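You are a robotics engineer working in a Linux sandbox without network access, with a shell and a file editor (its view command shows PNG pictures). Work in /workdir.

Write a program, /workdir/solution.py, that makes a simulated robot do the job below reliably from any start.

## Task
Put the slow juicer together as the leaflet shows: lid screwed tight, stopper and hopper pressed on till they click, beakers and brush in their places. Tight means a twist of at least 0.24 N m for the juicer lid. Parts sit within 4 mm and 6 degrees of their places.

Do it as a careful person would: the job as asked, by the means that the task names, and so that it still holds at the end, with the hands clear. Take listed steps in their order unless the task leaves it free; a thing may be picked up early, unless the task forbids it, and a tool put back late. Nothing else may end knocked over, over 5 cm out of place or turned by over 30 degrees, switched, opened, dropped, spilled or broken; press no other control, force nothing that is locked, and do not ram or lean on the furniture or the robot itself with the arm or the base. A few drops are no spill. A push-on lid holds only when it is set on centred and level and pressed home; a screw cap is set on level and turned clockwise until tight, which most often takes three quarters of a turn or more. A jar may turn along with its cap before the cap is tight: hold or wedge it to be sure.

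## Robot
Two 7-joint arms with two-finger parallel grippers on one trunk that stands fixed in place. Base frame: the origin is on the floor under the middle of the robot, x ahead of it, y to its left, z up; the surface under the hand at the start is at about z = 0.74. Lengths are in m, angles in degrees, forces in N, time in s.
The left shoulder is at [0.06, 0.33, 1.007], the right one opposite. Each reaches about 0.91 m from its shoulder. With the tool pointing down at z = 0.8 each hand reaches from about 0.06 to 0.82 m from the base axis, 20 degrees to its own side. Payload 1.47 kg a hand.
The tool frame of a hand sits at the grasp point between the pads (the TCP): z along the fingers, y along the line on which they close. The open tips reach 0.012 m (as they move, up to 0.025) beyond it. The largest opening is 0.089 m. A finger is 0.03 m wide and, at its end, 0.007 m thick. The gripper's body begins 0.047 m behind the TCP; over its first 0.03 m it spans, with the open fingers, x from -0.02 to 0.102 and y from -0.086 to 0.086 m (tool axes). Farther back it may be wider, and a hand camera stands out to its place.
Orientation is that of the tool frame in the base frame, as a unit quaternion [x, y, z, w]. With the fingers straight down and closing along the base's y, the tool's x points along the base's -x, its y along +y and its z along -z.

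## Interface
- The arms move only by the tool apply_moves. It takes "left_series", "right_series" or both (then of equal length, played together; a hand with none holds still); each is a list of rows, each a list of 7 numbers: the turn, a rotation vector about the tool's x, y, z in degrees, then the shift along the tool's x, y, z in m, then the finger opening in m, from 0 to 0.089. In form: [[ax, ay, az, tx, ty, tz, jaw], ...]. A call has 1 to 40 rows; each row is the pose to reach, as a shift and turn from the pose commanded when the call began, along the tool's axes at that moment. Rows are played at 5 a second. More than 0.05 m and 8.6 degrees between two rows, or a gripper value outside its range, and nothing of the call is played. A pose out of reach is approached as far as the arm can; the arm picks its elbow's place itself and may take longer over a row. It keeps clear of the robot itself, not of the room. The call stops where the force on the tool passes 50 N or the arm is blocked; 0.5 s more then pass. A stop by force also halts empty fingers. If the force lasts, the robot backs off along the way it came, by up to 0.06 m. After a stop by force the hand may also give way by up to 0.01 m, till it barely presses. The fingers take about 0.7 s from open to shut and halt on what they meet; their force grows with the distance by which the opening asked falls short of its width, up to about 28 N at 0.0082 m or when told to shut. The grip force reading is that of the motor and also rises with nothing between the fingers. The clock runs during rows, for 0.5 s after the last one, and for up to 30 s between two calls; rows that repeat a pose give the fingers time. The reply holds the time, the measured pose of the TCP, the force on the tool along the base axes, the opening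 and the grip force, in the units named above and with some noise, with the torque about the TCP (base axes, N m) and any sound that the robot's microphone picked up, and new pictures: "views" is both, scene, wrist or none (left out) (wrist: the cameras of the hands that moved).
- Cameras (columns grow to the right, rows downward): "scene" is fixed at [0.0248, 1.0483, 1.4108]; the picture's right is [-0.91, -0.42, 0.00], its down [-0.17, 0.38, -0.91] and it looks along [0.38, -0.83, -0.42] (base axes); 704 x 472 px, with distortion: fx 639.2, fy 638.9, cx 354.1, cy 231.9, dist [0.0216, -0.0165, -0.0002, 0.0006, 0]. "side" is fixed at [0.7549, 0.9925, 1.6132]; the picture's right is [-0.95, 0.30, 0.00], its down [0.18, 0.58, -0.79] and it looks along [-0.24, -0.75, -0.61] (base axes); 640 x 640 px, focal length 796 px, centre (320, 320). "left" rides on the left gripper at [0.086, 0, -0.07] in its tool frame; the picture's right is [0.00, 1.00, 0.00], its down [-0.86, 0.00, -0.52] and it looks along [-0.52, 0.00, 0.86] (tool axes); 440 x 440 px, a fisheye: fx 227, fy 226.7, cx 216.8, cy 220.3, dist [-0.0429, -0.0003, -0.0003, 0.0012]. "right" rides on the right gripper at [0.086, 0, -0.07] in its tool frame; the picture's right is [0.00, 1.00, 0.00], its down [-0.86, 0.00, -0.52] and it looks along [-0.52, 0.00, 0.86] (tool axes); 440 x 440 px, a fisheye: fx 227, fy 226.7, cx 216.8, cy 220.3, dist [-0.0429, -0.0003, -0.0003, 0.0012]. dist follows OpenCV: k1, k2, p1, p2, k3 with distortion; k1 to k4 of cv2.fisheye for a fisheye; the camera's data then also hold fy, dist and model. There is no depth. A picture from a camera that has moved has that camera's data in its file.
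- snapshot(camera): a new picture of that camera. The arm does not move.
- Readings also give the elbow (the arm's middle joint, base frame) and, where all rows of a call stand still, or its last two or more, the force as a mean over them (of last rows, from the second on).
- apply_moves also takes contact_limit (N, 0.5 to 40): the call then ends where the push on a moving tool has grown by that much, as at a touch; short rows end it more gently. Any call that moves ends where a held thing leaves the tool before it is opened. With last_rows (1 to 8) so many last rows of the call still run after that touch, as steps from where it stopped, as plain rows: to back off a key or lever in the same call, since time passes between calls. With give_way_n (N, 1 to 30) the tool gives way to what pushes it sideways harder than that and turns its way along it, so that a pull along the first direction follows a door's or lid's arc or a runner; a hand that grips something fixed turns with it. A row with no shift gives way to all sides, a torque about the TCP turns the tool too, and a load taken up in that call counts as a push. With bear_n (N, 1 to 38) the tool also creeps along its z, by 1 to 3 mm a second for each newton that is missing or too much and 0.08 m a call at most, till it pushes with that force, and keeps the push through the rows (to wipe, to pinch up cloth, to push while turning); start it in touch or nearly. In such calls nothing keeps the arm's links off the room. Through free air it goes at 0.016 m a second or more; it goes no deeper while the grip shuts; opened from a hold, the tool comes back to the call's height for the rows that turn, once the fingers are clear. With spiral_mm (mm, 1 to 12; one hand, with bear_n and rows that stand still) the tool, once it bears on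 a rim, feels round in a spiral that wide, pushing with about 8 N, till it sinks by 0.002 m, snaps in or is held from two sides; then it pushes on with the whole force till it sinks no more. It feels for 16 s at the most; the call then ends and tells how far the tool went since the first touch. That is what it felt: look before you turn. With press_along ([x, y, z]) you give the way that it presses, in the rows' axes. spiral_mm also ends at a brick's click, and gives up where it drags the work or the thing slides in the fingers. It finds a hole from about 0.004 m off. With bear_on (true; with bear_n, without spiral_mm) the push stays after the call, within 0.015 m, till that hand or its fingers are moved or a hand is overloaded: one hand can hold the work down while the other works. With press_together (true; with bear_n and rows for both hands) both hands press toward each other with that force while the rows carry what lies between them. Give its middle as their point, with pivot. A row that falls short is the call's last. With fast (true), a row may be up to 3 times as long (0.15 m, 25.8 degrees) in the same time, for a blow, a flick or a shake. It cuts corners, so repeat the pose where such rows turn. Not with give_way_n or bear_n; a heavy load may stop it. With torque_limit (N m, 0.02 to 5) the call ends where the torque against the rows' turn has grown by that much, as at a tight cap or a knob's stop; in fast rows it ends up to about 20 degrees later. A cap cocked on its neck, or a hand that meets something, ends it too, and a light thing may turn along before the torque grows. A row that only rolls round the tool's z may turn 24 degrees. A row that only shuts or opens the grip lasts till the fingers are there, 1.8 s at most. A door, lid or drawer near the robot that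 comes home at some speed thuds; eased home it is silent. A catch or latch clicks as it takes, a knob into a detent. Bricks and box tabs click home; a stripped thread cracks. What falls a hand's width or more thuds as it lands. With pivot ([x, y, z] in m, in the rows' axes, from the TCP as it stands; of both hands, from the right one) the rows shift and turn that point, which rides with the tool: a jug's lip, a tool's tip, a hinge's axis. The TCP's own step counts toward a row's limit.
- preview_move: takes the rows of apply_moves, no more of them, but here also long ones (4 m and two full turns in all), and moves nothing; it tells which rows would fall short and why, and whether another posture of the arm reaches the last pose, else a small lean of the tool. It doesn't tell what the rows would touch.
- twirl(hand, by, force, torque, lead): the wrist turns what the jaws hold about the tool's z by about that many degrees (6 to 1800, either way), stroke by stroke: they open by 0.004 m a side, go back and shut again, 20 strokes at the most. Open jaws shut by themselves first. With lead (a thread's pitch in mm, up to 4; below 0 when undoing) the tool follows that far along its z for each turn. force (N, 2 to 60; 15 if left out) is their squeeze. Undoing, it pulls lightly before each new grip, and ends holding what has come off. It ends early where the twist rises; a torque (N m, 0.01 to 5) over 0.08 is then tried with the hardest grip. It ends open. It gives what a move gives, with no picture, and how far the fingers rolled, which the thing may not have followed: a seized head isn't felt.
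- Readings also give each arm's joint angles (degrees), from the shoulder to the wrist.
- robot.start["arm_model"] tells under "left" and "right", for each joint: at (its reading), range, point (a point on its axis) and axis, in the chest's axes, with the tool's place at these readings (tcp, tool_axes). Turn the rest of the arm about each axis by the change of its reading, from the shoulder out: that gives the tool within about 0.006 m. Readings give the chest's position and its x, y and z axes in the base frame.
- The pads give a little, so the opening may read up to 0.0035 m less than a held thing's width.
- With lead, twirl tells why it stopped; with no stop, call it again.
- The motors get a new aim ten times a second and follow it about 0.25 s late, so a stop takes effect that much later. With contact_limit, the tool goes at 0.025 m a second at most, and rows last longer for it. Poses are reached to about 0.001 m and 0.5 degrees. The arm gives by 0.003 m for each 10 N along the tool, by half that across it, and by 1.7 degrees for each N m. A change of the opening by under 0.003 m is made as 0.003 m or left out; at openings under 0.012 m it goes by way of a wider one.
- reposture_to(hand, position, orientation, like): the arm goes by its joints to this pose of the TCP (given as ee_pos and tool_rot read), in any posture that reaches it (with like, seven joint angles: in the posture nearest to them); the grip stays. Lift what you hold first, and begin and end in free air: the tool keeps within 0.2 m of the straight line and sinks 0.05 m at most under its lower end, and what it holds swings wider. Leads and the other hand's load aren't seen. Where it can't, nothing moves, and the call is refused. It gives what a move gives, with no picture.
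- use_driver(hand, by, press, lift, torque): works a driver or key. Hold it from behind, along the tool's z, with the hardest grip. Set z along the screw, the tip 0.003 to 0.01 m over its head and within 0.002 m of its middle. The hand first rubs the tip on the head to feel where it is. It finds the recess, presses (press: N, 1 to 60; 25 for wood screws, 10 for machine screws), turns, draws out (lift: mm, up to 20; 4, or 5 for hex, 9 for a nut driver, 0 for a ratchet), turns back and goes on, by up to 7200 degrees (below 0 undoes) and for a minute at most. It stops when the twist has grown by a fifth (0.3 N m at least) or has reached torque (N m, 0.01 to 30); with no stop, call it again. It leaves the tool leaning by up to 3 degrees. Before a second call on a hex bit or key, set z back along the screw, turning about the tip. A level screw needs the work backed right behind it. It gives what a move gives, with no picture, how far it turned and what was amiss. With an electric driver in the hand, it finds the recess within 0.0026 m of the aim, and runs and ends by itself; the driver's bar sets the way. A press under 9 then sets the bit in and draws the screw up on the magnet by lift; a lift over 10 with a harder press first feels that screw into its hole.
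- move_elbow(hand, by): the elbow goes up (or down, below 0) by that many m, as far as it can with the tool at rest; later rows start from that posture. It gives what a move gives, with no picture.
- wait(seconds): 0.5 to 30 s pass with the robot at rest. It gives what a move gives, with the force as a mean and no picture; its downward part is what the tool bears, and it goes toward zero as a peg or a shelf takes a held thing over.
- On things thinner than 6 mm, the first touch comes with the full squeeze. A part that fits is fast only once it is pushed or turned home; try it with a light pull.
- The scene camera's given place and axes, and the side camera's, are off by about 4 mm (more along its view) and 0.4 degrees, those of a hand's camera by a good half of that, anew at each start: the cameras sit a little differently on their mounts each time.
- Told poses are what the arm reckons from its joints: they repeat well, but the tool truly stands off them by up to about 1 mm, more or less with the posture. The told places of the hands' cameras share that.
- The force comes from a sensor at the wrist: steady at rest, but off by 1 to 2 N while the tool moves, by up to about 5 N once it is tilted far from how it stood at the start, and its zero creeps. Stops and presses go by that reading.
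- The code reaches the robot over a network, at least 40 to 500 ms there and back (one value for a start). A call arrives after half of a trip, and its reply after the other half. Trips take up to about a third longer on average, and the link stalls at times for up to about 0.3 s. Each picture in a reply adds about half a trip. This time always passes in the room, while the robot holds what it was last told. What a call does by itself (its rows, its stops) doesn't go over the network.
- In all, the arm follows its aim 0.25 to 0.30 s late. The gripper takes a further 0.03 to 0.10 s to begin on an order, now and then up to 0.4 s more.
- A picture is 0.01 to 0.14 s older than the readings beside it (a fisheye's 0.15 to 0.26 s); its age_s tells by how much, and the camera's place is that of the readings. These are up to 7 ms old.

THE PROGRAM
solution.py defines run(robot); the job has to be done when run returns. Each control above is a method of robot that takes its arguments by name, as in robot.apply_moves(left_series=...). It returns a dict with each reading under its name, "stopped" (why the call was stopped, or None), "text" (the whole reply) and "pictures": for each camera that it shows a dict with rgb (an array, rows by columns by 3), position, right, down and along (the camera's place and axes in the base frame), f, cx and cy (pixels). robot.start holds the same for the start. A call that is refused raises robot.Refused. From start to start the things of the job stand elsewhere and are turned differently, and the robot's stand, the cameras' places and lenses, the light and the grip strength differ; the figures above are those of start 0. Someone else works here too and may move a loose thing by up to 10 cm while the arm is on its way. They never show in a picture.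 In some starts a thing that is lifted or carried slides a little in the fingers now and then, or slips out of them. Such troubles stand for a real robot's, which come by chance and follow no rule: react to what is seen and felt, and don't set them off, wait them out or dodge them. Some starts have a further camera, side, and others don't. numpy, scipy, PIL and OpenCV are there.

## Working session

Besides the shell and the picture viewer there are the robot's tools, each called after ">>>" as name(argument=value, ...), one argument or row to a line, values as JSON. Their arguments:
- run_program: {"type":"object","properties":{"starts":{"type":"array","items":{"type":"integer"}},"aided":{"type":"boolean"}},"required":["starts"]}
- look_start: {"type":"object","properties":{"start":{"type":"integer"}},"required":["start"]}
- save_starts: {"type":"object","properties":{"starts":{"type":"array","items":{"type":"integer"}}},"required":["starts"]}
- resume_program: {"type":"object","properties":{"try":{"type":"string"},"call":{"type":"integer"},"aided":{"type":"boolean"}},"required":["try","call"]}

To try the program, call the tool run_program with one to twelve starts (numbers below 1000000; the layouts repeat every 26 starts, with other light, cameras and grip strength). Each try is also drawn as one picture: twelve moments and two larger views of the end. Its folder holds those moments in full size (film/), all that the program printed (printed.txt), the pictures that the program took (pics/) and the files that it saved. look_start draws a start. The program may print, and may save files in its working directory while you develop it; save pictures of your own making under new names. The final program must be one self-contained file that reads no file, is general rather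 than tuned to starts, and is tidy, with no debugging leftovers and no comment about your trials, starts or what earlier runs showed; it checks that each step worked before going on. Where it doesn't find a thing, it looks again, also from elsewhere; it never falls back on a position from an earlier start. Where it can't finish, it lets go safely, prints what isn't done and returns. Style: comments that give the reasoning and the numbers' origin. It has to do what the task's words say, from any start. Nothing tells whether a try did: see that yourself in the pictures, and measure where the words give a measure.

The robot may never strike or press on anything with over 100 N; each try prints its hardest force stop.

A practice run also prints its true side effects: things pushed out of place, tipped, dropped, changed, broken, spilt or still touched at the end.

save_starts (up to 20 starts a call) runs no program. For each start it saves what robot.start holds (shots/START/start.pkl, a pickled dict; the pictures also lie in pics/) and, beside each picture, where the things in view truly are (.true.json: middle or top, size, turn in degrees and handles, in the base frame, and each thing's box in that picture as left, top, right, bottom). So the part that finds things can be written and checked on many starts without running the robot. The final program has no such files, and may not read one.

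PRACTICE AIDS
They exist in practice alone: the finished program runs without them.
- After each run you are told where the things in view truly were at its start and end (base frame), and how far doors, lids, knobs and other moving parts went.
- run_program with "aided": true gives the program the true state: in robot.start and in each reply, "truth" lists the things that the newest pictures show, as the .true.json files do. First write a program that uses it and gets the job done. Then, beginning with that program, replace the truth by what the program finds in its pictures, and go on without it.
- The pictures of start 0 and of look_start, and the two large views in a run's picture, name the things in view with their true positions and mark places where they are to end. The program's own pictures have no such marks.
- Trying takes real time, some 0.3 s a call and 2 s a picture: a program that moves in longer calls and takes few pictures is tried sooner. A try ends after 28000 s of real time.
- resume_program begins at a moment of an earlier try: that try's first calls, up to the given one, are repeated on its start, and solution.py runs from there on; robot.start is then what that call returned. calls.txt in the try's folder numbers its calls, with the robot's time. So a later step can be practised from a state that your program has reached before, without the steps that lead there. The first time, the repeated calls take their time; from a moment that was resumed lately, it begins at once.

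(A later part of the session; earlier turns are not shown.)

```bash
cd /workdir && cat src/40_sight.py src/45_search.py src/50_world.py
```

```text
# ---------------------------------------------------------------------------
# Sight: the edges that a solid should show are laid over a hand camera's
# picture, and its pose is changed until they match the picture's own edges.
# ---------------------------------------------------------------------------

TABLE_SPOTS = np.array([(x, y, TABLE) for x in np.arange(0.22, 0.8, 0.02)
                        for y in np.arange(-0.45, 0.45, 0.02)])


def sample(image, pixels, method=cv2.INTER_LINEAR):
    """The image at an n x m array of pixels; 0 outside of it."""
    return cv2.remap(image, pixels.astype(np.float32), None, method)


class View:
    """One picture of a hand's fisheye camera, less what the balls over that hand cover."""

    def __init__(self, picture, mount, tool, balls):
        self.picture, self.tool = picture, tool
        axes = np.column_stack([picture[key] for key in ("right", "down", "along")])
        self.told = pose(picture["position"], Rotation.from_matrix(axes).as_matrix())
        self.remount(mount)
        self.image = cv2.GaussianBlur(np.float32(picture["rgb"]), (0, 0), 0.7)
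        self.usable = self.beside_hand(balls)
        # Edge direction as a doubled angle, so that light-dark and dark-light count alike.
        # Its length levels off at 1 from about 3 grey values a pixel, which is above the grain.
        gx, gy = (cv2.Scharr(self.image, -1, k, 1 - k) / 32 for k in (1, 0))
        xx, yy, xy = (np.mean(product, 2) for product in (gx * gx, gy * gy, gx * gy))
        self.flow = np.dstack([xx - yy, 2 * xy]) * (self.usable / (xx + yy + 5))[..., None]
        self.rough_flow = cv2.GaussianBlur(self.flow, (0, 0), 2.0)
        # Colours are taken against the grey table's, which cancels the light and the cast.
        table = self.project(TABLE_SPOTS[self.shows(TABLE_SPOTS)])
        grey = np.median(sample(self.image, table[None]) if len(table) else self.image, (0, 1))
        r, g, b = np.moveaxis(np.log((self.image + 8) / (grey + 8)), 2, 0)
        self.tint = np.dstack([(r + g + b) / 3, r - g, b - g])

    def remount(self, mount):
        """Allow for the camera sitting off its told place by this shift and turn."""
        self.T = self.told @ small(mount)
        self.eye = self.T[:3, 3]

    def project(self, P):
        lens, Q = self.picture, (P - self.eye) @ self.T[:3, :3]
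        out = np.hypot(Q[..., 0], Q[..., 1]) + 1e-9
        angle = np.arctan2(out, Q[..., 2])
        scale = angle * np.polyval([*lens["dist"][::-1], 1], angle ** 2) / out
        return Q[..., :2] * scale[..., None] * (lens["f"], lens["fy"]) + (lens["cx"], lens["cy"])

    def beside_hand(self, balls):
        """1 where the picture shows the room: in the lens's circle, and off the own hand."""
        lens, mask = self.picture, np.zeros(self.image.shape[:2], np.uint8)
        cv2.circle(mask, (int(lens["cx"]), int(lens["cy"])), int(1.04 * lens["f"]), 1, -1)
        mask[:2] = mask[-2:] = mask[:, :2] = mask[:, -2:] = 0
        middles = carry(self.tool, balls[:, :3])
        for middle, (u, v), (_, _, z, radius) in zip(middles, self.project(middles), balls):
            if z > CAMERA_AT[2]:
                size = lens["f"] * (radius + 2 * MM) / norm(middle - self.eye)
                cv2.circle(mask, (round(u), round(v)), round(size), 0, -1)
        return np.float32(cv2.morphologyEx(mask, cv2.MORPH_OPEN, np.ones((11, 11), np.uint8)))

    def shows(self, P, others=()):
        """Whether points are in the picture, and not behind any (solid, pose) of the others."""
        u, v = np.clip(self.project(P) + 0.5, 0, len(self.usable) - 1).astype(int).T
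        shown = self.usable[v, u] > 0
        for solid, T in others:
            back = inverse(T)
            shown[shown] = ~solid.hides(carry(back, P[shown]), carry(back, self.eye)[0])
        return shown

    def edges(self, solid, T, others=()):
        """The solid's edges that this picture should show, some four pixels apart."""
        eye = carry(inverse(T), self.eye)[0]
        P, D = solid.edges(eye, np.clip(norm(eye - solid.middle) / 60, 2 * MM, 5 * MM))
        shown = self.shows(carry(T, P), others)
        return P[shown], D[shown]

    def lay(self, P, D, T):
        """Pixels and directions in the picture of edges at a pose, or at a stack of poses."""
        pixels = self.project(carry(T, P))
        return pixels, unit(self.project(carry(T, P + D * MM)) - pixels)

    def agreement(self, pixels, way, rough):
        flow, u, v = sample(self.rough_flow if rough else self.flow, pixels), way[..., 0], way[..., 1]
        return np.sum(flow[..., 0] * (v * v - u * u) - flow[..., 1] * (2 * u * v), -1)

    def support(self, P, D, poses, rough=False):
        """For each pose, how many of the edge points lie on an edge that runs their way."""
        return self.agreement(*self.lay(P, D, poses), rough)

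    def shifted(self, P, shifts):
        """Pixels of points after each of many short shifts, taken as linear for speed."""
        rates = (self.project(P + MM * np.eye(3)[:, None]) - self.project(P)) / MM
        return np.float32(self.project(P)) + np.tensordot(np.float32(shifts), np.float32(rates), 1)

    def without(self, things, others):
        """A copy with the edges of known things wiped out, so that nothing else can claim them."""
        view, keep = copy(self), np.ones_like(self.usable)
        for solid, T in things:
            pixels, way = self.lay(*self.edges(solid, T, others), T)
            cv2.polylines(keep, np.int32(np.stack([pixels - 2 * way, pixels + 2 * way], 1) + 0.5), False, 0, 4)
        view.flow = self.flow * keep[..., None]
        view.rough_flow = cv2.GaussianBlur(view.flow, (0, 0), 2.0)
        return view

    def likeness(self, colour):
        """How much each pixel has this colour. Shade and gloss halve or double brightness and hue."""
        hue = colour[1:]
        strength = np.clip(self.tint[..., 1:] @ hue / (hue @ hue + 1e-6), 0.5, 2)
        off_hue = norm(self.tint[..., 1:] - strength[..., None] * hue) / (0.05 + 0.1 * norm(hue))
        return np.float32(np.exp(-(off_hue ** 2 + ((self.tint[..., 0] - colour[0]) / 0.45) ** 2) / 2))

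    def match(self, P, D, T, window):
        """The picture's edge within a window (pixels) of each point: place, normal, weight."""
        pixels, way = self.lay(P, D, T)
        normal, offsets = way[:, ::-1] * [1, -1], np.arange(-window - 1, window + 1.1, 0.5)
        line = pixels[:, None] + offsets[:, None] * normal[:, None]
        colours = sum(sample(self.image, line + k * way[:, None], cv2.INTER_CUBIC)
                      for k in (-1.2, 0, 1.2)) / 3
        slope = norm(colours[:, 2:] - colours[:, :-2]) / np.sqrt(3)
        offsets, inner = offsets[2:-2], slope[:, 1:-1]
        peak = (inner >= slope[:, 2:]) & (inner > slope[:, :-2])
        best = np.argmax(peak * np.sqrt(inner) * np.exp(-(offsets / window) ** 2), 1)
        each = np.arange(len(P))
        before, at, after = (slope[each, best + k] for k in range(3))
        found = peak[each, best]
        offset = offsets[best] + found * (before - after) / np.minimum(before - 2 * at + after, -1e-6) / 4
        return pixels + offset[:, None] * normal, normal, found * np.clip((at - 1) / 5, 0, 1)


def least_squares(misses, weights, x, spread):
    """The x that makes misses(x) (pixels) small, with outliers played down.

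    Each x is expected within its spread of 0. Neighbouring edge points err alike, so a
    point counts as if it were good to one pixel only.
    """
    free = np.flatnonzero(spread)
    x = np.array(x, float)
    for _ in range(3):
        miss = misses(x)
        J = np.column_stack([(misses(x + 1e-5 * (np.arange(len(x)) == k)) - miss) / 1e-5
                             for k in free])
        w = weights / (1 + (miss / 0.7) ** 2)
        x[free] -= np.linalg.solve(J.T @ (J * w[:, None]) + np.diag(spread[free] ** -2.0),
                                   J.T @ (w * miss) + x[free] / spread[free] ** 2)
    return x


def twist(x=0.0, y=0.0, z=0.0, about_x=0.0, about_y=0.0, about_z=0.0):
    """Shifts (mm) and turns (degrees) as small() takes them; of lists, every combination."""
    grid = np.stack(np.meshgrid(x, y, z, about_x, about_y, about_z), -1).reshape(-1, 6)
    return np.squeeze(grid * np.repeat([MM, np.pi / 180], 3))


def steps(reach, step):
    return np.arange(-reach, reach + step / 2, step)


def scatter(seen, frame, local, spread):
    """The offset that the pictures bear out best, from ever closer scatters round the best so far."""
    random, count = np.random.default_rng(0), sum(len(P) for _, P, _ in seen)
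    skip, best = count // 200 + 1, np.zeros((1, 6))
    for width in (1.3, 0.6, 0.3, 0.15):
        draws = 40 * np.count_nonzero(spread) ** 2
        tries = np.vstack([np.zeros(6), best,
                           random.choice(best, draws) + width * spread * random.normal(size=(draws, 6))])
        poses = frame @ small(tries) @ local
        merit = sum(view.support(P[::skip], D[::skip], poses, width > 0.5) for view, P, D in seen)
        # The fewer points there are, the less they can speak for an unlikely offset.
        doubt = norm(tries / (spread + 1e-9)) ** 2 / min(count, 300)
        best = tries[np.argsort(doubt - merit * skip / count)[:12]]
    return best[0]


def fit(views, solid, T, others, frame, spread):
    """Match a solid that is thought to be at T; it may be off by the spread along frame's axes.

    Gives its pose, the share of its edge points that the pictures bear out, and their number.
    """
    seen = [(view, *view.edges(solid, T, others)) for view in views]
    seen = [entry for entry in seen if len(entry[1]) > 5]
    count = sum(len(P) for _, P, _ in seen)
    if not count:
        return T, 0.0, 0
    local = inverse(frame) @ T
    x = scatter(seen, frame, local, spread)
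    for window in (3, 2, 1.5):
        found = [view.match(P, D, frame @ small(x) @ local, window) for view, P, D in seen]

        def misses(x):
            moved = frame @ small(x) @ local
            return np.concatenate([np.sum((view.project(carry(moved, P)) - pixels) * normal, 1)
                                   for (view, P, _), (pixels, normal, _) in zip(seen, found)])

        x = least_squares(misses, np.concatenate([f[2] for f in found]), x, spread)
    T = frame @ small(x) @ local
    return T, sum(view.support(P, D, T[None])[0] for view, P, D in seen) / count, count


def rough_mount(view):
    """How a camera sits off its told place, to a millimetre, from where it sees its open fingers."""
    whole = View(view.picture, np.zeros(6), view.tool, np.zeros((0, 4)))
    seen = fit([whole], OPEN_PADS, view.tool, [], whole.T, twist(3, 3, 7))[0]
    return np.r_[(view.tool - seen)[:3, 3] @ whole.T[:3, :3], 0, 0, 0]


def calibrate(views, mount, things):
    """A camera's mount more closely, from its views of (solid, pose) things.

    Only the true mount lets each thing stand at one spot in the views from all sides.
    """
    spread = np.concatenate([twist(3, 3, 3, 0.3, 0.3, 0.3)] + [twist(5, 5, about_z=3)] * len(things))
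    x = np.r_[mount, np.zeros(6 * len(things))]
    seen = [(view, k, *view.edges(*thing, things[:k] + things[k + 1:]))
            for view in views for k, thing in enumerate(things)]
    seen = [entry for entry in seen if len(entry[2]) > 10]

    def arrange(x):
        for view in views:
            view.remount(x[:6])
        return np.array([T for _, T in things]) @ small(x[6:].reshape(-1, 6))

    for window in (3, 2, 1.5, 1.5):
        poses = arrange(x)
        found = [view.match(P, D, poses[k], window) for view, k, P, D in seen]

        def misses(x):
            moved = arrange(x)
            return np.concatenate([np.sum((view.project(carry(moved[k], P)) - pixels) * normal, 1)
                                   for (view, k, P, _), (pixels, normal, _) in zip(seen, found)])

        x = least_squares(misses, np.concatenate([f[2] for f in found]), x, spread)
    arrange(x)
    return x[:6]


# ---------------------------------------------------------------------------
# Finding a part anywhere: colour and unexplained edges narrow down where to
# try its own edges, and the spots where those match best are fitted closely.
# ---------------------------------------------------------------------------

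CELL = 0.06                               # a part's edges look much the same within such a cube
SLIDES = twist(steps(30, 4), steps(30, 4))[:, :3]
SHIFTS = twist(steps(27, 6), steps(27, 6), steps(27, 6))[:, :3]
# Directions of a part's axis, spread over the sphere some 20 degrees apart by the golden angle.
ATTITUDES = np.array([turn("z", 137.5 * k) @ turn("y", np.degrees(np.arccos(1 - k / 49.5)))
                      for k in range(100)])


def is_lying(T):
    return 20 < tilt_of(T) < 160


def middle_of(part, T):
    """The point half way up a part's axis."""
    return carry(T, part.solid.middle * UP)[0]


def nearest_views(views, point, count, others=()):
    showing = [view for view in views if view.shows(point[None])[0]]
    return sorted(showing, key=lambda view: norm(view.eye - point)
                  - view.shows(point[None], others)[0])[:count]


def edge_score(views, solid, T, poses):
    """The share of the edges, as they show at T, that the views bear out at each of the poses."""
    seen = [(view, *view.edges(solid, T)) for view in views]
    count = sum(len(P) for _, P, _ in seen)
    skip = count // 400 + 1
    support = (view.support(P[::skip], D[::skip], poses) for view, P, D in seen if len(P))
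    return sum(support, np.zeros(len(poses))) * skip / (count + 10)


def spin_to_match(views, part, T):
    """T turned about the part's own axis to where its spouts, ribs or bristles show."""
    if not part.period:
        return T
    flat = part is BRUSH and abs(T[2, 1]) < 1e-6 and is_lying(T)       # on a side of its head
    spins = T @ (SPINS[::12] if flat else SPINS[:part.period // 15])
    tries = small(twist(about_z=[0, 0] if flat else steps(6, 3)))
    near = nearest_views(views, middle_of(part, T), 4)
    scores = np.array([edge_score(near, part.solid, spin, spin @ tries) for spin in spins])
    k, j = np.unravel_index(scores.argmax(), scores.shape)
    return spins[k] @ tries[j]


class Sighting:
    """A part matched near the pose T, from which it may be off by the spread along frame's axes."""

    def __init__(self, views, part, T, others, frame, spread):
        self.T, self.score, self.count = fit(views, part.solid, T, others, frame, spread)
        # A part that is there bears out over half of its edges; clutter reaches a third.
        self.sure = self.count >= 15 and self.score > 0.38


def sight_resting(views, part, T, others, reach=4):
    """Match a part that may have slid (mm) and turned a little on what it rests on."""
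    return Sighting(views, part, T, others, pose(middle_of(part, T)),
                    twist(reach, reach, about_z=4 if part.period or is_lying(T) else 0))


def sight_either(views, part, T, others, frame, close, wide):
    """Match within the close spread, unless the wide one clearly does better."""
    near, far = (Sighting(views, part, T, others, frame, spread) for spread in (close, wide))
    far = Sighting(views, part, far.T, others, frame, wide / 3)     # its edges as they now show
    return far if far.score > near.score + 0.03 + 0.4 / np.sqrt(far.count + 1) else near


class Search:
    """A search for one part in views; `fresh` are the same without the edges of the others."""

    def __init__(self, part, views, fresh, others):
        self.part, self.views, self.fresh, self.others = part, views, fresh, others
        self.hues = {view: np.dstack([view.likeness(part.colour) * view.usable, view.usable])
                     for view in fresh}
        self.spots = part.body.points[::len(part.body.points) // 40 + 1]
        self.outline = cache(self.outline)

    def outline(self, distance, tilt):
        """Some 60 points of the body's edges as they show from so many cm and degrees off its axis."""
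        body = self.part.body
        P, D = body.edges(body.middle * UP + turn("y", tilt)[:3, 2] * distance / 100, 3 * MM)
        return P[::len(P) // 70 + 1], D[::len(P) // 70 + 1]

    def shade(self, views, T, shifts):
        """How much of the part's colour shows where it would be after each of the shifts."""
        hue, seen = sum(sample(self.hues[view], view.shifted(carry(T, self.spots), shifts)).sum(1)
                        for view in views).T
        return hue / (seen + 5)

    def guess(self, views, T, shifts, rough):
        """The merit of the best of the shifts from T, and the pose there."""
        support, count = 0, 10
        for view in views:
            x, y, z = carry(inverse(T), view.eye)[0] - self.part.body.middle * UP
            P, D = self.outline(5 * round(norm([x, y, z]) * 20), 4 * round(np.degrees(np.arctan2(np.hypot(x, y), z)) / 4))
            facing = T @ turn("z", np.degrees(np.arctan2(y, x)))
            pixels = view.shifted(carry(facing, P), shifts)
            support = support + view.agreement(pixels, np.float32(view.lay(P, D, facing)[1]), rough)
            count = count + sample(view.usable, pixels).sum(1)
        best = np.argsort(-support / count)[:20]
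        merit = (support / count)[best] + 0.2 * self.shade(views, T, shifts[best])
        return merit.max(), pose(shifts[best[merit.argmax()]]) @ T

    def promise(self, cells):
        """How many unexplained edges in the part's colour the second worst view has at each cell."""
        amounts = []
        for view in self.fresh:
            edges = cv2.blur(norm(view.rough_flow) * cv2.dilate(self.hues[view][..., 0], None), (9, 9))
            pixels = view.project(cells[:, None] + SHIFTS[::7])
            amounts.append(np.where(view.shows(cells, self.others), sample(edges, pixels).max(1), np.nan))
        amounts = np.sort(amounts, 0)
        return np.nan_to_num(np.fmax(amounts[0], amounts[min(1, len(amounts) - 1)]))

    def fits_in(self, T):
        """Whether a part at T is neither in the table nor in the others."""
        P = carry(T, self.part.body.points)
        depths = [P[:, 2] - TABLE] + [solid.distance(carry(inverse(at), P)) for solid, at in self.others]
        return np.mean(np.min(depths, 0) < -1 * MM) < 0.15

    def examine(self, T, close):
        """(merit, sighting) of a close match near T. The part may lean on something."""
        part, near = self.part, nearest_views(self.views, middle_of(self.part, T), 5)
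        for _ in range(2 if part.period else 1):
            T = spin_to_match(near, part, T)
            T = Sighting(near, part, T, self.others, pose(middle_of(part, T)), close).T
        wide = close if part is BASE else twist(4, 4, 7, 7, 7, 4)
        seen = sight_either(near, part, T, self.others, pose(middle_of(part, T)), close / 2, wide)
        fresh = nearest_views(self.fresh, middle_of(part, seen.T), 5)
        if not (fresh and seen.sure and self.fits_in(seen.T)):
            return 0, seen
        # Most of its edges have to be its own, and some of its colour has to show.
        own = fit(fresh, part.solid, seen.T, self.others, seen.T, twist(0.1))[1]
        shade = self.shade(fresh, seen.T, np.zeros((1, 3)))[0]
        return (own > 0.3 and shade > 0.15) * (seen.score + own + 0.5 * shade), seen

    def likeliest(self, poses, close):
        """The best of the sightings near these poses, or None if none is beyond doubt."""
        merit, seen = max((self.examine(T, close) for T in poses), key=lambda found: found[0],
                          default=(0, None))
        return seen if merit > 1.0 else None

    def best(self, cells, poses, shifts, close):
        """The likeliest sighting at one of the poses, shifted to one of the cells."""
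        promise, guesses = self.promise(cells), []
        for k in np.argsort(-promise)[:40]:
            if promise[k] > 0.3 * promise.max():
                near = nearest_views(self.fresh, cells[k], 4, self.others)
                guesses += [self.guess(near, pose(cells[k]) @ T, shifts, shifts is SHIFTS) for T in poses]
        guesses.sort(key=lambda guess: -guess[0])
        guesses = [guess for guess in guesses[:40] if self.fits_in(guess[1])][:8]
        return self.likeliest([T for merit, T in guesses if merit > 0.75 * guesses[0][0]], close)

    def on_table(self, cells, rests):
        """cells: their middles, half a cell over the table."""
        poses = [shift(z=-cells[0, 2]) @ spin @ rest for rest in rests
                 for spin in (SPINS if is_lying(rest) else SPINS[:1])]
        return self.best(cells, poses, SLIDES, twist(4, 4, about_z=5))

    def anyhow(self, cells):
        """The part may have come to rest on, in or against something, at any angle."""
        poses = ATTITUDES @ shift(z=-self.part.solid.middle[2])
        return self.best(cells, poses, SHIFTS, twist(4, 4, 4, 7, 7, 7))


# ---------------------------------------------------------------------------
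# What is known of the room
# ---------------------------------------------------------------------------

AMPLE = 0.03                              # more clearance than this is worth nothing more
LEAFLET = Solid(Block((0, 306), (-205, 205), (-8, 0)))            # x runs up the sheet
LEAFLET_LEAN = turn("y", -60)
DOOR_POST = Solid(Block((80, 200), (-50, 15), (0, 900)))          # stands proud of the wall


class World:
    def __init__(self):
        self.at = {}                      # the pose of each part that is neither held nor lost
        self.lost = {}                    # where a lost part was last known to be
        self.missing = set()              # lost parts that have been looked for in vain
        self.fitted = set()               # the base, and the parts that are in their places on it
        self.wall = None                  # y of the wall on the right
        self.leaflet = None

    def things(self, without=None):
        return [(part.solid, T) for part, T in self.at.items() if part is not without]

    def seat(self, part):
        return self.at[part.host] @ part.place

    def move(self, part, T):
        """A part is seen at T, and so is what sits on it."""
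        for guest in self.fitted:
            if guest.host is part:
                self.move(guest, T @ inverse(self.at[part]) @ self.at[guest])
        self.at[part] = T

    def lose(self, part, T):
        for guest in [guest for guest in self.fitted if guest.host is part]:
            self.lose(guest, self.at[guest])
        self.at.pop(part, None)
        self.fitted.discard(part)
        self.lost[part] = T

    def gaps(self, middles, radii, without=None):
        """Clearance of each ball. What is known less well counts as that much thicker."""
        radii = np.broadcast_to(radii, middles.shape[:-1])
        gaps = np.minimum(middles[..., 2] - TABLE, middles[..., 1] - self.wall - 6 * MM) - radii
        things = [(part.solid, T, 0 if part in self.fitted else 3 * MM)
                  for part, T in self.at.items() if part is not without]
        things += [(part.solid, T, 0.06) for part, T in self.lost.items() if part not in self.missing]
        things.append((DOOR_POST, standing(0, self.wall), 6 * MM))
        if self.leaflet is not None:
            things.append((LEAFLET, self.leaflet, 6 * MM))
        for solid, T, doubt in things:
            away = middles - carry(T, solid.middle)[0]
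            near = np.einsum("...i,...i", away, away) < (solid.size + radii + doubt + AMPLE) ** 2
            if near.any():
                distance = solid.distance(carry(inverse(T), middles[near]))
                gaps[near] = np.minimum(gaps[near], distance - radii[near] - doubt)
        return np.minimum(gaps, AMPLE)

    def hand_gap(self, tools, balls, without=None):
        return self.gaps(carry(tools, balls[:, :3]), balls[:, 3], without).min(-1)

    def places_aside(self, part):
        """Poses on a clear patch of the table before each arm in which a part can be left."""
        taken = np.vstack([carry(T, solid.points) for solid, T in self.things(part)])[:, :2]
        room = KDTree(taken).query(TABLE_SPOTS[:, :2])[0].clip(None, part.solid.size + 0.07)
        spots = [TABLE_SPOTS[np.argmax(room - 2 * norm(TABLE_SPOTS[:, :2] - (0.43, y)) ** 2)]
                 for y in (0.18, -0.18)]
        return [shift(*spot[:2]) @ spin @ rest for rest in part.rests[:2] for spot in spots
                for spin in (SPINS[::4] if is_lying(rest) else SPINS[:1])]
```

```bash
cd /workdir && cat src/60_arm.py src/65_plans.py
```

```text
# ---------------------------------------------------------------------------
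# One arm: its calls to the robot, and the planning of its ways
# ---------------------------------------------------------------------------

# Loose parts may be moved unseen, so hands travel above the tallest of them, which is 96 mm.
CRUISE = TABLE + 0.115


class Setback(Exception):
    """A step did not go as planned; look again and have another try."""


def underside(tools, balls):
    return (carry(tools, balls[:, :3])[..., 2] - balls[:, 3]).min(-1)


def aloft(tools, balls):
    """The tool poses, raised as far as it takes for all the balls to be at cruising height."""
    raised = tools.copy()
    raised[..., 2, 3] += np.maximum(0, CRUISE - underside(tools, balls))
    return raised


def ball_gap(middles, radii, others, other_radii):
    """The least gap between two sets of balls, for each of n postures."""
    squares = (np.sum(middles ** 2, -1)[..., None] + np.sum(others ** 2, -1)[..., None, :]
               - 2 * middles @ np.swapaxes(others, -1, -2))
    return (np.sqrt(np.abs(squares)) - radii[:, None] - other_radii).min((-1, -2))


class Arm:
    def __init__(self, robot, side, world):
        self.robot, self.side, self.world = robot, side, world
        self.chain = Chain(robot.start, side)
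        self.inward = -np.sign(self.chain.shoulder[1])
        self.column = self.chain.shoulder - np.outer([0.0, 0.07, 0.14, 0.21], UP)
        self.other = None
        self.mount = np.zeros(6)
        self.jaw = OPEN
        self.held = self.grip = None      # the part in the fingers, and how it was taken
        self.hold = None                  # its pose in the tool frame
        self.clicked = False
        self.read(robot.start)
        self.aim = self.T                 # the pose from which the next rows count
        # At rest the hand hangs close before its own shoulder, clear of the other arm's work.
        rest = pose(self.chain.shoulder + [0.24, 0, 0.04]) @ turn("z", 180) @ POINT_DOWN
        self.resting = self.chain.postures(rest[None], np.radians([10 * self.inward]))[0][0]

    # -- calls

    def read(self, reply):
        def own(key):
            return np.array(reply[f"{self.side}_{key}"])

        self.T = pose(own("ee_pos"), Rotation.from_quat(own("tool_rot")).as_matrix())
        self.q, self.width = np.radians(own("joint angles")), float(own("width"))
        self.force, self.torque = own("wrist_force"), own("torque")
        self.stopped, self.text = reply["stopped"], reply["text"]

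    def call(self, control, aim, **arguments):
        """One call to the robot. aim is the pose that it commands if nothing stops it, if known."""
        self.read(getattr(self.robot, control)(**arguments))
        # Rows count from the commanded pose, which the reading lags by up to 1 mm.
        arrived = aim is not None and not self.stopped and apart(self.T, aim)[0] < 4 * MM
        self.aim = aim if arrived else self.T
        self.clicked |= bool(re.search("heard:.*(snap|click)", self.text))
        if self.held and (self.width < self.grip.width / 3 or "left the tool" in self.text):
            lost, self.held = self.held, None
            self.world.lose(lost, standing(*middle_of(lost, self.T @ self.hold)[:2]))
            raise Setback(f"the {lost.name} slipped out of the fingers")

    def play(self, poses, **options):
        rows = inverse(self.aim) @ np.array(poses)
        spins = Rotation.from_matrix(rows[:, :3, :3]).as_rotvec(degrees=True)
        series = np.c_[spins, rows[:, :3, 3], np.full(len(rows), self.jaw)].tolist()
        self.call("apply_moves", None if "bear_n" in options else poses[-1],
                  **{f"{self.side}_series": series}, **options)

    def line(self, A, B, step):
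        distance, angle = apart(A, B)
        count = int(max(distance / step, angle / 6)) + 1
        return [between(A, B, (k + 1) / count) for k in range(count)]

    def move(self, *goals, step=0.02, **options):
        """Straight from goal to goal, a step a row. Tells whether nothing stopped it."""
        poses = [T for A, B in zip((self.aim, *goals), goals) for T in self.line(A, B, step)]
        for first in range(0, len(poses), 40):
            self.play(poses[first:first + 40], **options)
            if self.stopped:
                return False
        return True

    def bear_down(self, newtons, **options):
        """Press straight down for a second, however the tool leans."""
        self.play([self.aim] * 5, bear_n=newtons, press_along=(-self.aim[2, :3]).tolist(), **options)

    def set_jaw(self, jaw):
        if jaw != self.jaw:
            self.jaw = jaw
            self.play([self.aim])

    def wait(self):
        self.call("wait", self.aim, seconds=0.5)

    def look(self):
        self.wait()                       # a picture is up to 0.26 s older than its readings
        picture = self.robot.snapshot(camera=self.side)["pictures"][self.side]
        return View(picture, self.mount, self.T, hand_balls(self.width))

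    # -- clearance

    def balls(self):
        """Balls over the hand and what it holds, in the tool frame."""
        balls = hand_balls(self.width)
        if self.held:
            load = carry(self.hold, self.held.solid.points)
            balls = np.vstack([balls, np.c_[load, np.full(len(load), 2 * MM)]])
        return balls

    def body(self, q):
        """Middles and radii of a few balls over the whole arm, for the other one to avoid."""
        tools, points, axes = self.chain.forward(q[None])
        links, radii = self.chain.link_balls(points, axes)
        return (np.vstack([links[0], self.column, carry(tools[0], HAND_HULL[:, :3])]),
                np.r_[radii, [COLUMN] * len(self.column), HAND_HULL[:, 3]])

    def gap(self, q, other, balls=None):
        """Clearance of postures from the robot itself and, for links and balls, from the room."""
        tools, points, axes = self.chain.forward(q)
        links, radii = self.chain.link_balls(points, axes)
        sizes = HAND_HULL if balls is None else balls
        hand = carry(tools, sizes[:, :3])
        gaps = [self.world.gaps(links, radii).min(1),
                ball_gap(links, radii, *other) - 0.02,
                ball_gap(hand, sizes[:, 3], *other) - 0.02,
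                ball_gap(hand, sizes[:, 3], links[:, :4], radii[:4]) - 0.01,
                ball_gap(hand, sizes[:, 3], self.column, COLUMN) - 0.01]
        if balls is not None:
            gaps.append(self.world.gaps(hand, balls[:, 3]).min(1))
            gaps.append((hand[..., 2] - balls[:, 3]).min(1) - (CRUISE - 0.035))
        return np.minimum.reduce(gaps)

    # -- planning

    def follow(self, q, paths, other=None):
        """The cost of following each path of tool poses (n x m) from each posture.

        It grows with tightness and stretch, and is infinite where the arm cannot follow.
        The other arm is at rest, unless its posture is given.
        """
        other = self.other.body(self.other.resting if other is None else other)
        able, gap, bend = True, AMPLE, np.inf
        for goals in np.swapaxes(paths, 0, 1):
            q, reached = self.chain.solve(q, goals, rounds=7)
            able = able & reached & self.chain.easy(q)
            gap, bend = np.minimum(gap, self.gap(q, other)), np.minimum(bend, q[:, 3])
        stretch = np.maximum(0, 1 - np.degrees(bend) / 60)
        return np.where(able & (gap > 4 * MM), 3 * (1 - gap / AMPLE) + 3 * stretch, np.inf)

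    def reach(self, paths, cost, other=None):
        """For each path, the best posture to begin it in, and its cost added to the one given."""
        swivels = self.inward * np.array([10.0, 30.0, 55.0, -15.0])
        costs = np.full((len(paths), len(swivels)), np.inf)
        firsts = np.zeros((*costs.shape, 7))
        path, choice = np.nonzero(np.isfinite(cost)[:, None] & (costs > 0))
        if len(path):
            firsts[path, choice], able = self.chain.postures(paths[path, 0], np.radians(swivels[choice]))
            path, choice = path[able], choice[able]
        if len(path):
            costs[path, choice] = (cost[path] + 0.15 * choice
                                   + self.follow(firsts[path, choice], paths[path], other))
        return firsts[np.arange(len(paths)), costs.argmin(1)], costs.min(1)

    def detours(self, q, other, balls):
        """Free postures above q, and drawn in from it toward the shoulder or the table's middle."""
        tool = self.chain.forward(q[None])[0][0]
        pulls = [far * unit((self.chain.shoulder + toward - tool[:3, 3]) * [1, 1, 0])
                 for toward, fars in ((0, (0.0, 0.04, 0.14)), ([0.33, 0.2 * self.inward, 0], (0.08, 0.2)))
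                 for far in fars]
        goals = np.array([pose(rise * UP + pull) @ tool
                          for rise in (0.0, 0.05, 0.12, 0.2, 0.3) for pull in pulls])[1:]
        found, reached = self.chain.solve(np.tile(q, (len(goals), 1)), goals, rounds=14)
        return found[reached & self.chain.easy(found) & (self.gap(found, other, balls) > 0)]

    def legs(self, a, b):
        """The postures that part the way from a to b into calls of reposture_to.

        Each stays well within what that control allows, so it has no cause to go another way.
        """
        path = self.chain.forward(np.linspace(a, b, 15))[0][:, :3, 3]
        if (norm(path - np.linspace(path[0], path[-1], 15)).max() < 0.13
                and path[:, 2].min() > path[[0, -1], 2].min() - 0.03):
            return [b]
        return self.legs(a, (a + b) / 2) + self.legs((a + b) / 2, b)

    def route(self, goal):
        """The quickest clear way to a posture: the postures to pass, joint by joint."""
        other, balls = self.other.body(self.other.q), self.balls()
        nodes = np.vstack([self.q, goal, *(self.detours(q, other, balls) for q in (self.q, goal))])
        ends, at_ends = self.chain.forward(nodes[:2])[0][:, :3, 3], self.gap(nodes[:2], other, balls)

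        @cache
        def clear(a, b):
            q = np.linspace(nodes[a], nodes[b], int(np.abs(nodes[b] - nodes[a]) @ LEVERS / 0.02) + 3)
            path = self.chain.forward(q)[0][:, :3, 3]
            # Close to a tight end the way may be as tight; farther off it keeps 2 cm.
            need = np.min(at_ends.clip(None, 0.012) - 3 * MM + 0.1 * norm(path[:, None] - ends), 1)
            return all((self.gap(q[k::3], other, balls) >= need[k::3].clip(None, 0.02)).all()
                       for k in range(3))

        moves = np.abs(nodes[:, None] - nodes)
        seconds = 1.2 + moves.max(2) / 0.9 + 0.2 * norm(moves)    # 1.2 s a call, 0.9 rad a second
        while (before := dijkstra(seconds, indices=1, return_predecessors=True)[1])[0] >= 0:
            way = [0]
            while way[-1] != 1:
                way.append(before[way[-1]])
            blocked = next(((a, b) for a, b in zip(way, way[1:]) if not clear(a, b)), None)
            if not blocked:
                return [q for a, b in zip(way, way[1:]) for q in self.legs(nodes[a], nodes[b])]
            seconds[blocked] = seconds[blocked[::-1]] = np.inf
        raise Setback(f"no clear way for the {self.side} arm")

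    def rise(self):
        high = aloft(self.aim, self.balls())
        if high[2, 3] > self.aim[2, 3] + 8 * MM:
            self.move(high)

    def swing(self, q, halvings=3):
        """One leg of a route. The robot keeps wider margins, and refuses fewer short legs."""
        tool = self.chain.forward(q[None])[0][0]
        try:
            self.call("reposture_to", tool, hand=self.side, position=tool[:3, 3].tolist(),
                      orientation=Rotation.from_matrix(tool[:3, :3]).as_quat().tolist(),
                      like=np.degrees(q).tolist())
        except self.robot.Refused:
            if halvings:
                self.swing((self.q + q) / 2, halvings - 1)
                self.swing(q, halvings - 1)
            else:
                self.move(tool, contact_limit=5)
        if self.stopped or apart(self.T, tool)[0] > 0.01:
            raise Setback(f"the {self.side} arm was held up on its way")

    def travel(self, goal):
        if np.abs(goal - self.q).max() > np.radians(2):
            self.rise()
            for q in self.route(goal):
                self.swing(q)

    def rest(self):
        self.travel(self.resting)


# ---------------------------------------------------------------------------
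# Choosing an arm, a grip and a posture
# ---------------------------------------------------------------------------

BACK = 0.045                              # this far back along its fingers a hand is off any part
LOW = 0.035                               # how high a part is carried over the bare table
SET_DOWN = 5 * MM                         # a part put aside may drop so far, to spare the fingertips

Option = namedtuple("Option", "cost arm index q grip", defaults=[None])


def visits(tools, jaw, rise=0.0):
    """For each tool pose a hand's way: down from aloft, in along its fingers, and straight up."""
    back = tools @ shift(z=-BACK)
    return np.stack([aloft(back, hand_balls(jaw)), back, tools, shift(z=rise) @ tools], 1)


def rise_from(part, T):
    """How far a part has to go straight up from T; on the juicer, first out of what it is in."""
    return LOW + part.free * (part.solid.lowest(T) > TABLE + 8 * MM)


def spin_costs(part):
    """What it costs to put a part on its seat turned by each of AROUND from the leaflet's way.

    The bowl's lug fits one way only. The brush can be turned once it stands.
    """
    off = np.abs(wrap(AROUND, part.period or 1))
    return off / 60 if part is BRUSH else np.where(off < 1, 0, np.inf if part is BOWL else 6)


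def aside_costs(part, place):
    """The same for a place on the table, where no spout or bristle may point down."""
    return np.where(part.solid.lowest(place @ SPINS) > TABLE - 1.5 * MM, 0, np.inf)


class Planner:
    def __init__(self, world, arms):
        self.world, self.arms = world, arms
        self.random = np.random.default_rng(0)
        self.whim = 0.0                   # chance added to all costs, so that tries differ

    def hand_cost(self, part, paths, jaw, last_jaw):
        """How tight these ways past a part are for the hand; infinite where it has no room."""
        palm = self.world.hand_gap(paths[:, 2], PALM_BALLS).clip(None, 0.02)
        fingers = np.where(palm > 3 * MM, AMPLE, 0)
        for k in range(paths.shape[1] - 1, 0, -1):
            live = fingers > 0
            poses = np.linspace(paths[live, k - 1], paths[live, k], 4, axis=1)
            balls = hand_balls(last_jaw if k == paths.shape[1] - 1 else jaw)
            fingers[live] = np.minimum(fingers[live], self.world.hand_gap(poses, balls, part).min(1))
        return np.where(fingers > 0.3 * MM,
                        2 * (1 - fingers.clip(None, 0.01) / 0.01) + 2 * (1 - palm / 0.02), np.inf)

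    def grip_visits(self, part, grip, T, tools):
        paths = visits(tools, grip.open, rise_from(part, T))
        return paths, self.hand_cost(part, paths, grip.open, grip.width)

    def touch_visits(self, part, touches):
        paths = visits(self.world.at[part] @ touches.tools, touches.jaw)
        return paths, self.hand_cost(part, paths, touches.jaw, touches.jaw) + touches.rank

    def reach(self, arm, paths, cost, other=None):
        q, cost = arm.reach(paths, cost, other)
        return q, cost + self.whim * self.random.random(len(cost))

    def options(self, paths, cost, arms, other=None):
        """The paths that one of these arms can follow, best first."""
        found = []
        for arm in arms:
            q, costs = self.reach(arm, paths, cost, other)
            costs += 0.1 * norm(q - arm.q)
            found += [Option(costs[k], arm, k, q[k]) for k in np.flatnonzero(np.isfinite(costs))]
        return sorted(found, key=lambda option: option.cost)

    def access(self, part, T):
        """For each arm and grip, the postures and costs of its tool poses on a part at T."""
        found = {}
        for order, grip in enumerate(part.grips):
            paths, cost = self.grip_visits(part, grip, T, T @ grip.tools)
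            for arm in self.arms:
                found[arm, grip] = self.reach(arm, paths, cost + grip.rank / 2 + 1.5 * order)
        return found

    def link(self, here, there, spin_cost):
        """The best Option with which a part can be taken in one place and let go in another."""
        found, sides = [], len(AROUND)
        for (arm, grip), (q0, cost0) in here.items():
            # A grip arrives in the same style, from any side at the cost of that spin.
            (q1, cost1), each = there[arm, grip], np.arange(len(q0))[:, None]
            onward = each // sides * sides + (each + np.arange(sides)) % sides
            cost = cost0 + 0.1 * norm(q0 - arm.q) + np.min(
                cost1[onward] + spin_cost + 0.3 * norm(q1[onward] - q0[:, None]), 1)
            found.append(Option(cost.min(), arm, cost.argmin(), q0[cost.argmin()], grip))
        return min(found, key=lambda option: option.cost)

    def first_move(self, part):
        """How to take a part, and where to set it down for a new grip if no one grip will do."""
        world = self.world
        places = [world.at[part], *world.places_aside(part)]

        @cache
        def access(k, rise):
            return self.access(part, shift(z=rise) @ (world.seat(part) if k is None else places[k]))

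        @cache
        def move(a, b):
            if b is None:
                return self.link(access(a, 0), access(b, part.proud + part.drop), spin_costs(part))
            return self.link(access(a, 0), access(b, SET_DOWN), aside_costs(part, places[b]))

        ways = [(0.0, [0])]
        for _ in range(3):
            cost, way = min([(cost + move(way[-1], None).cost, way) for cost, way in ways] + [(np.inf, [])])
            if cost < np.inf:
                return (move(0, way[1]), places[way[1]]) if way[1:] else (move(0, None), None)
            ways = [(cost + move(way[-1], k).cost, way + [k]) for cost, way in ways
                    for k in range(1, len(places)) if move(way[-1], k).cost < np.inf]
        return None, None

    def low_ways(self, start, goal, balls):
        """Ways between two tool poses, each as low as is clear, and their costs.

        A part that slips takes least harm from a short fall on the bare table, far from its edge.
        """
        share = np.linspace(0, 1, 22)
        straight = np.array([between(start, goal, s) for s in share])
        across = np.outer(np.sin(np.pi * share), [*np.cross(UP, (goal - start)[:3, 3]), 0, 0, 0])
        ways = np.array([small(bulge * across) @ straight for bulge in (0, 0.2, -0.2, 0.45, -0.45)])
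        gone = np.cumsum(norm(np.diff(ways[..., :2, 3], axis=1, prepend=ways[:, :1, :2, 3])), 1)
        ramps = 2 * np.abs(gone[:, None] - gone[..., None])
        at_start, at_goal = self.world.hand_gap(np.array([start, goal]), balls) - 3 * MM
        need = np.minimum(at_start + 0.2 * gone, at_goal + 0.2 * (gone[:, -1:] - gone)).clip(None, 0.025)
        depth = ways[..., 2, 3] - underside(ways, balls)
        least = np.full(depth.shape, TABLE + LOW)
        least[:, [0, -1]] = underside(np.array([start, goal]), balls)
        height, tight = np.zeros(depth.shape), np.zeros(depth.shape, bool)
        for _ in range(30):
            before, height = height, np.max(least[:, None] - ramps, 2)
            ways[..., 2, 3], risen = height + depth, height > before
            if not risen.any():
                break
            tight[risen] = self.world.hand_gap(ways[risen], balls) < need[risen]
            least[tight] = height[tight] + 0.012
        risk = 0.05 + height - TABLE + 3 * np.maximum(0, 0.3 - ways[..., 0, 3])
        return ways, np.where(tight.any(1), np.inf, 30 * risk.mean(1) * gone[:, -1])

    def carriage(self, arm, paths, cost, choices):
        """The path to go on with after a carry, and the low way to its beginning, if there is one."""
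        found, balls = [], arm.balls()
        turns = np.array([apart(arm.aim, path[0])[1] for path in paths])
        for k in sorted(choices, key=lambda k: cost[k] + turns[k] / 90):
            ways, risk = self.low_ways(arm.aim, paths[k, 0], balls)
            onward = np.hstack([ways, np.tile(paths[k], (len(ways), 1, 1, 1))])
            strain = arm.follow(np.tile(arm.q, (len(ways), 1)), onward)
            j = np.argmin(risk + strain)
            if risk[j] + strain[j] < np.inf:
                found.append((cost[k] + turns[k] / 90 + risk[j] + strain[j], k, [*ways[j], paths[k, 0]]))
                if strain[j] < 1 or len(found) == 4:
                    break
        return min(found)[1:] if found else (None, None)

    def begin(self, options, jaw):
        """Travel to the beginning of the best option, with the other arm out of the way."""
        if not options:
            raise Setback("no hand can get at it")
        _, arm, index, q = options[0]
        arm.other.rest()
        if jaw != arm.jaw:
            arm.rise()
            arm.set_jaw(jaw)
        arm.travel(q)
        return arm, index
```

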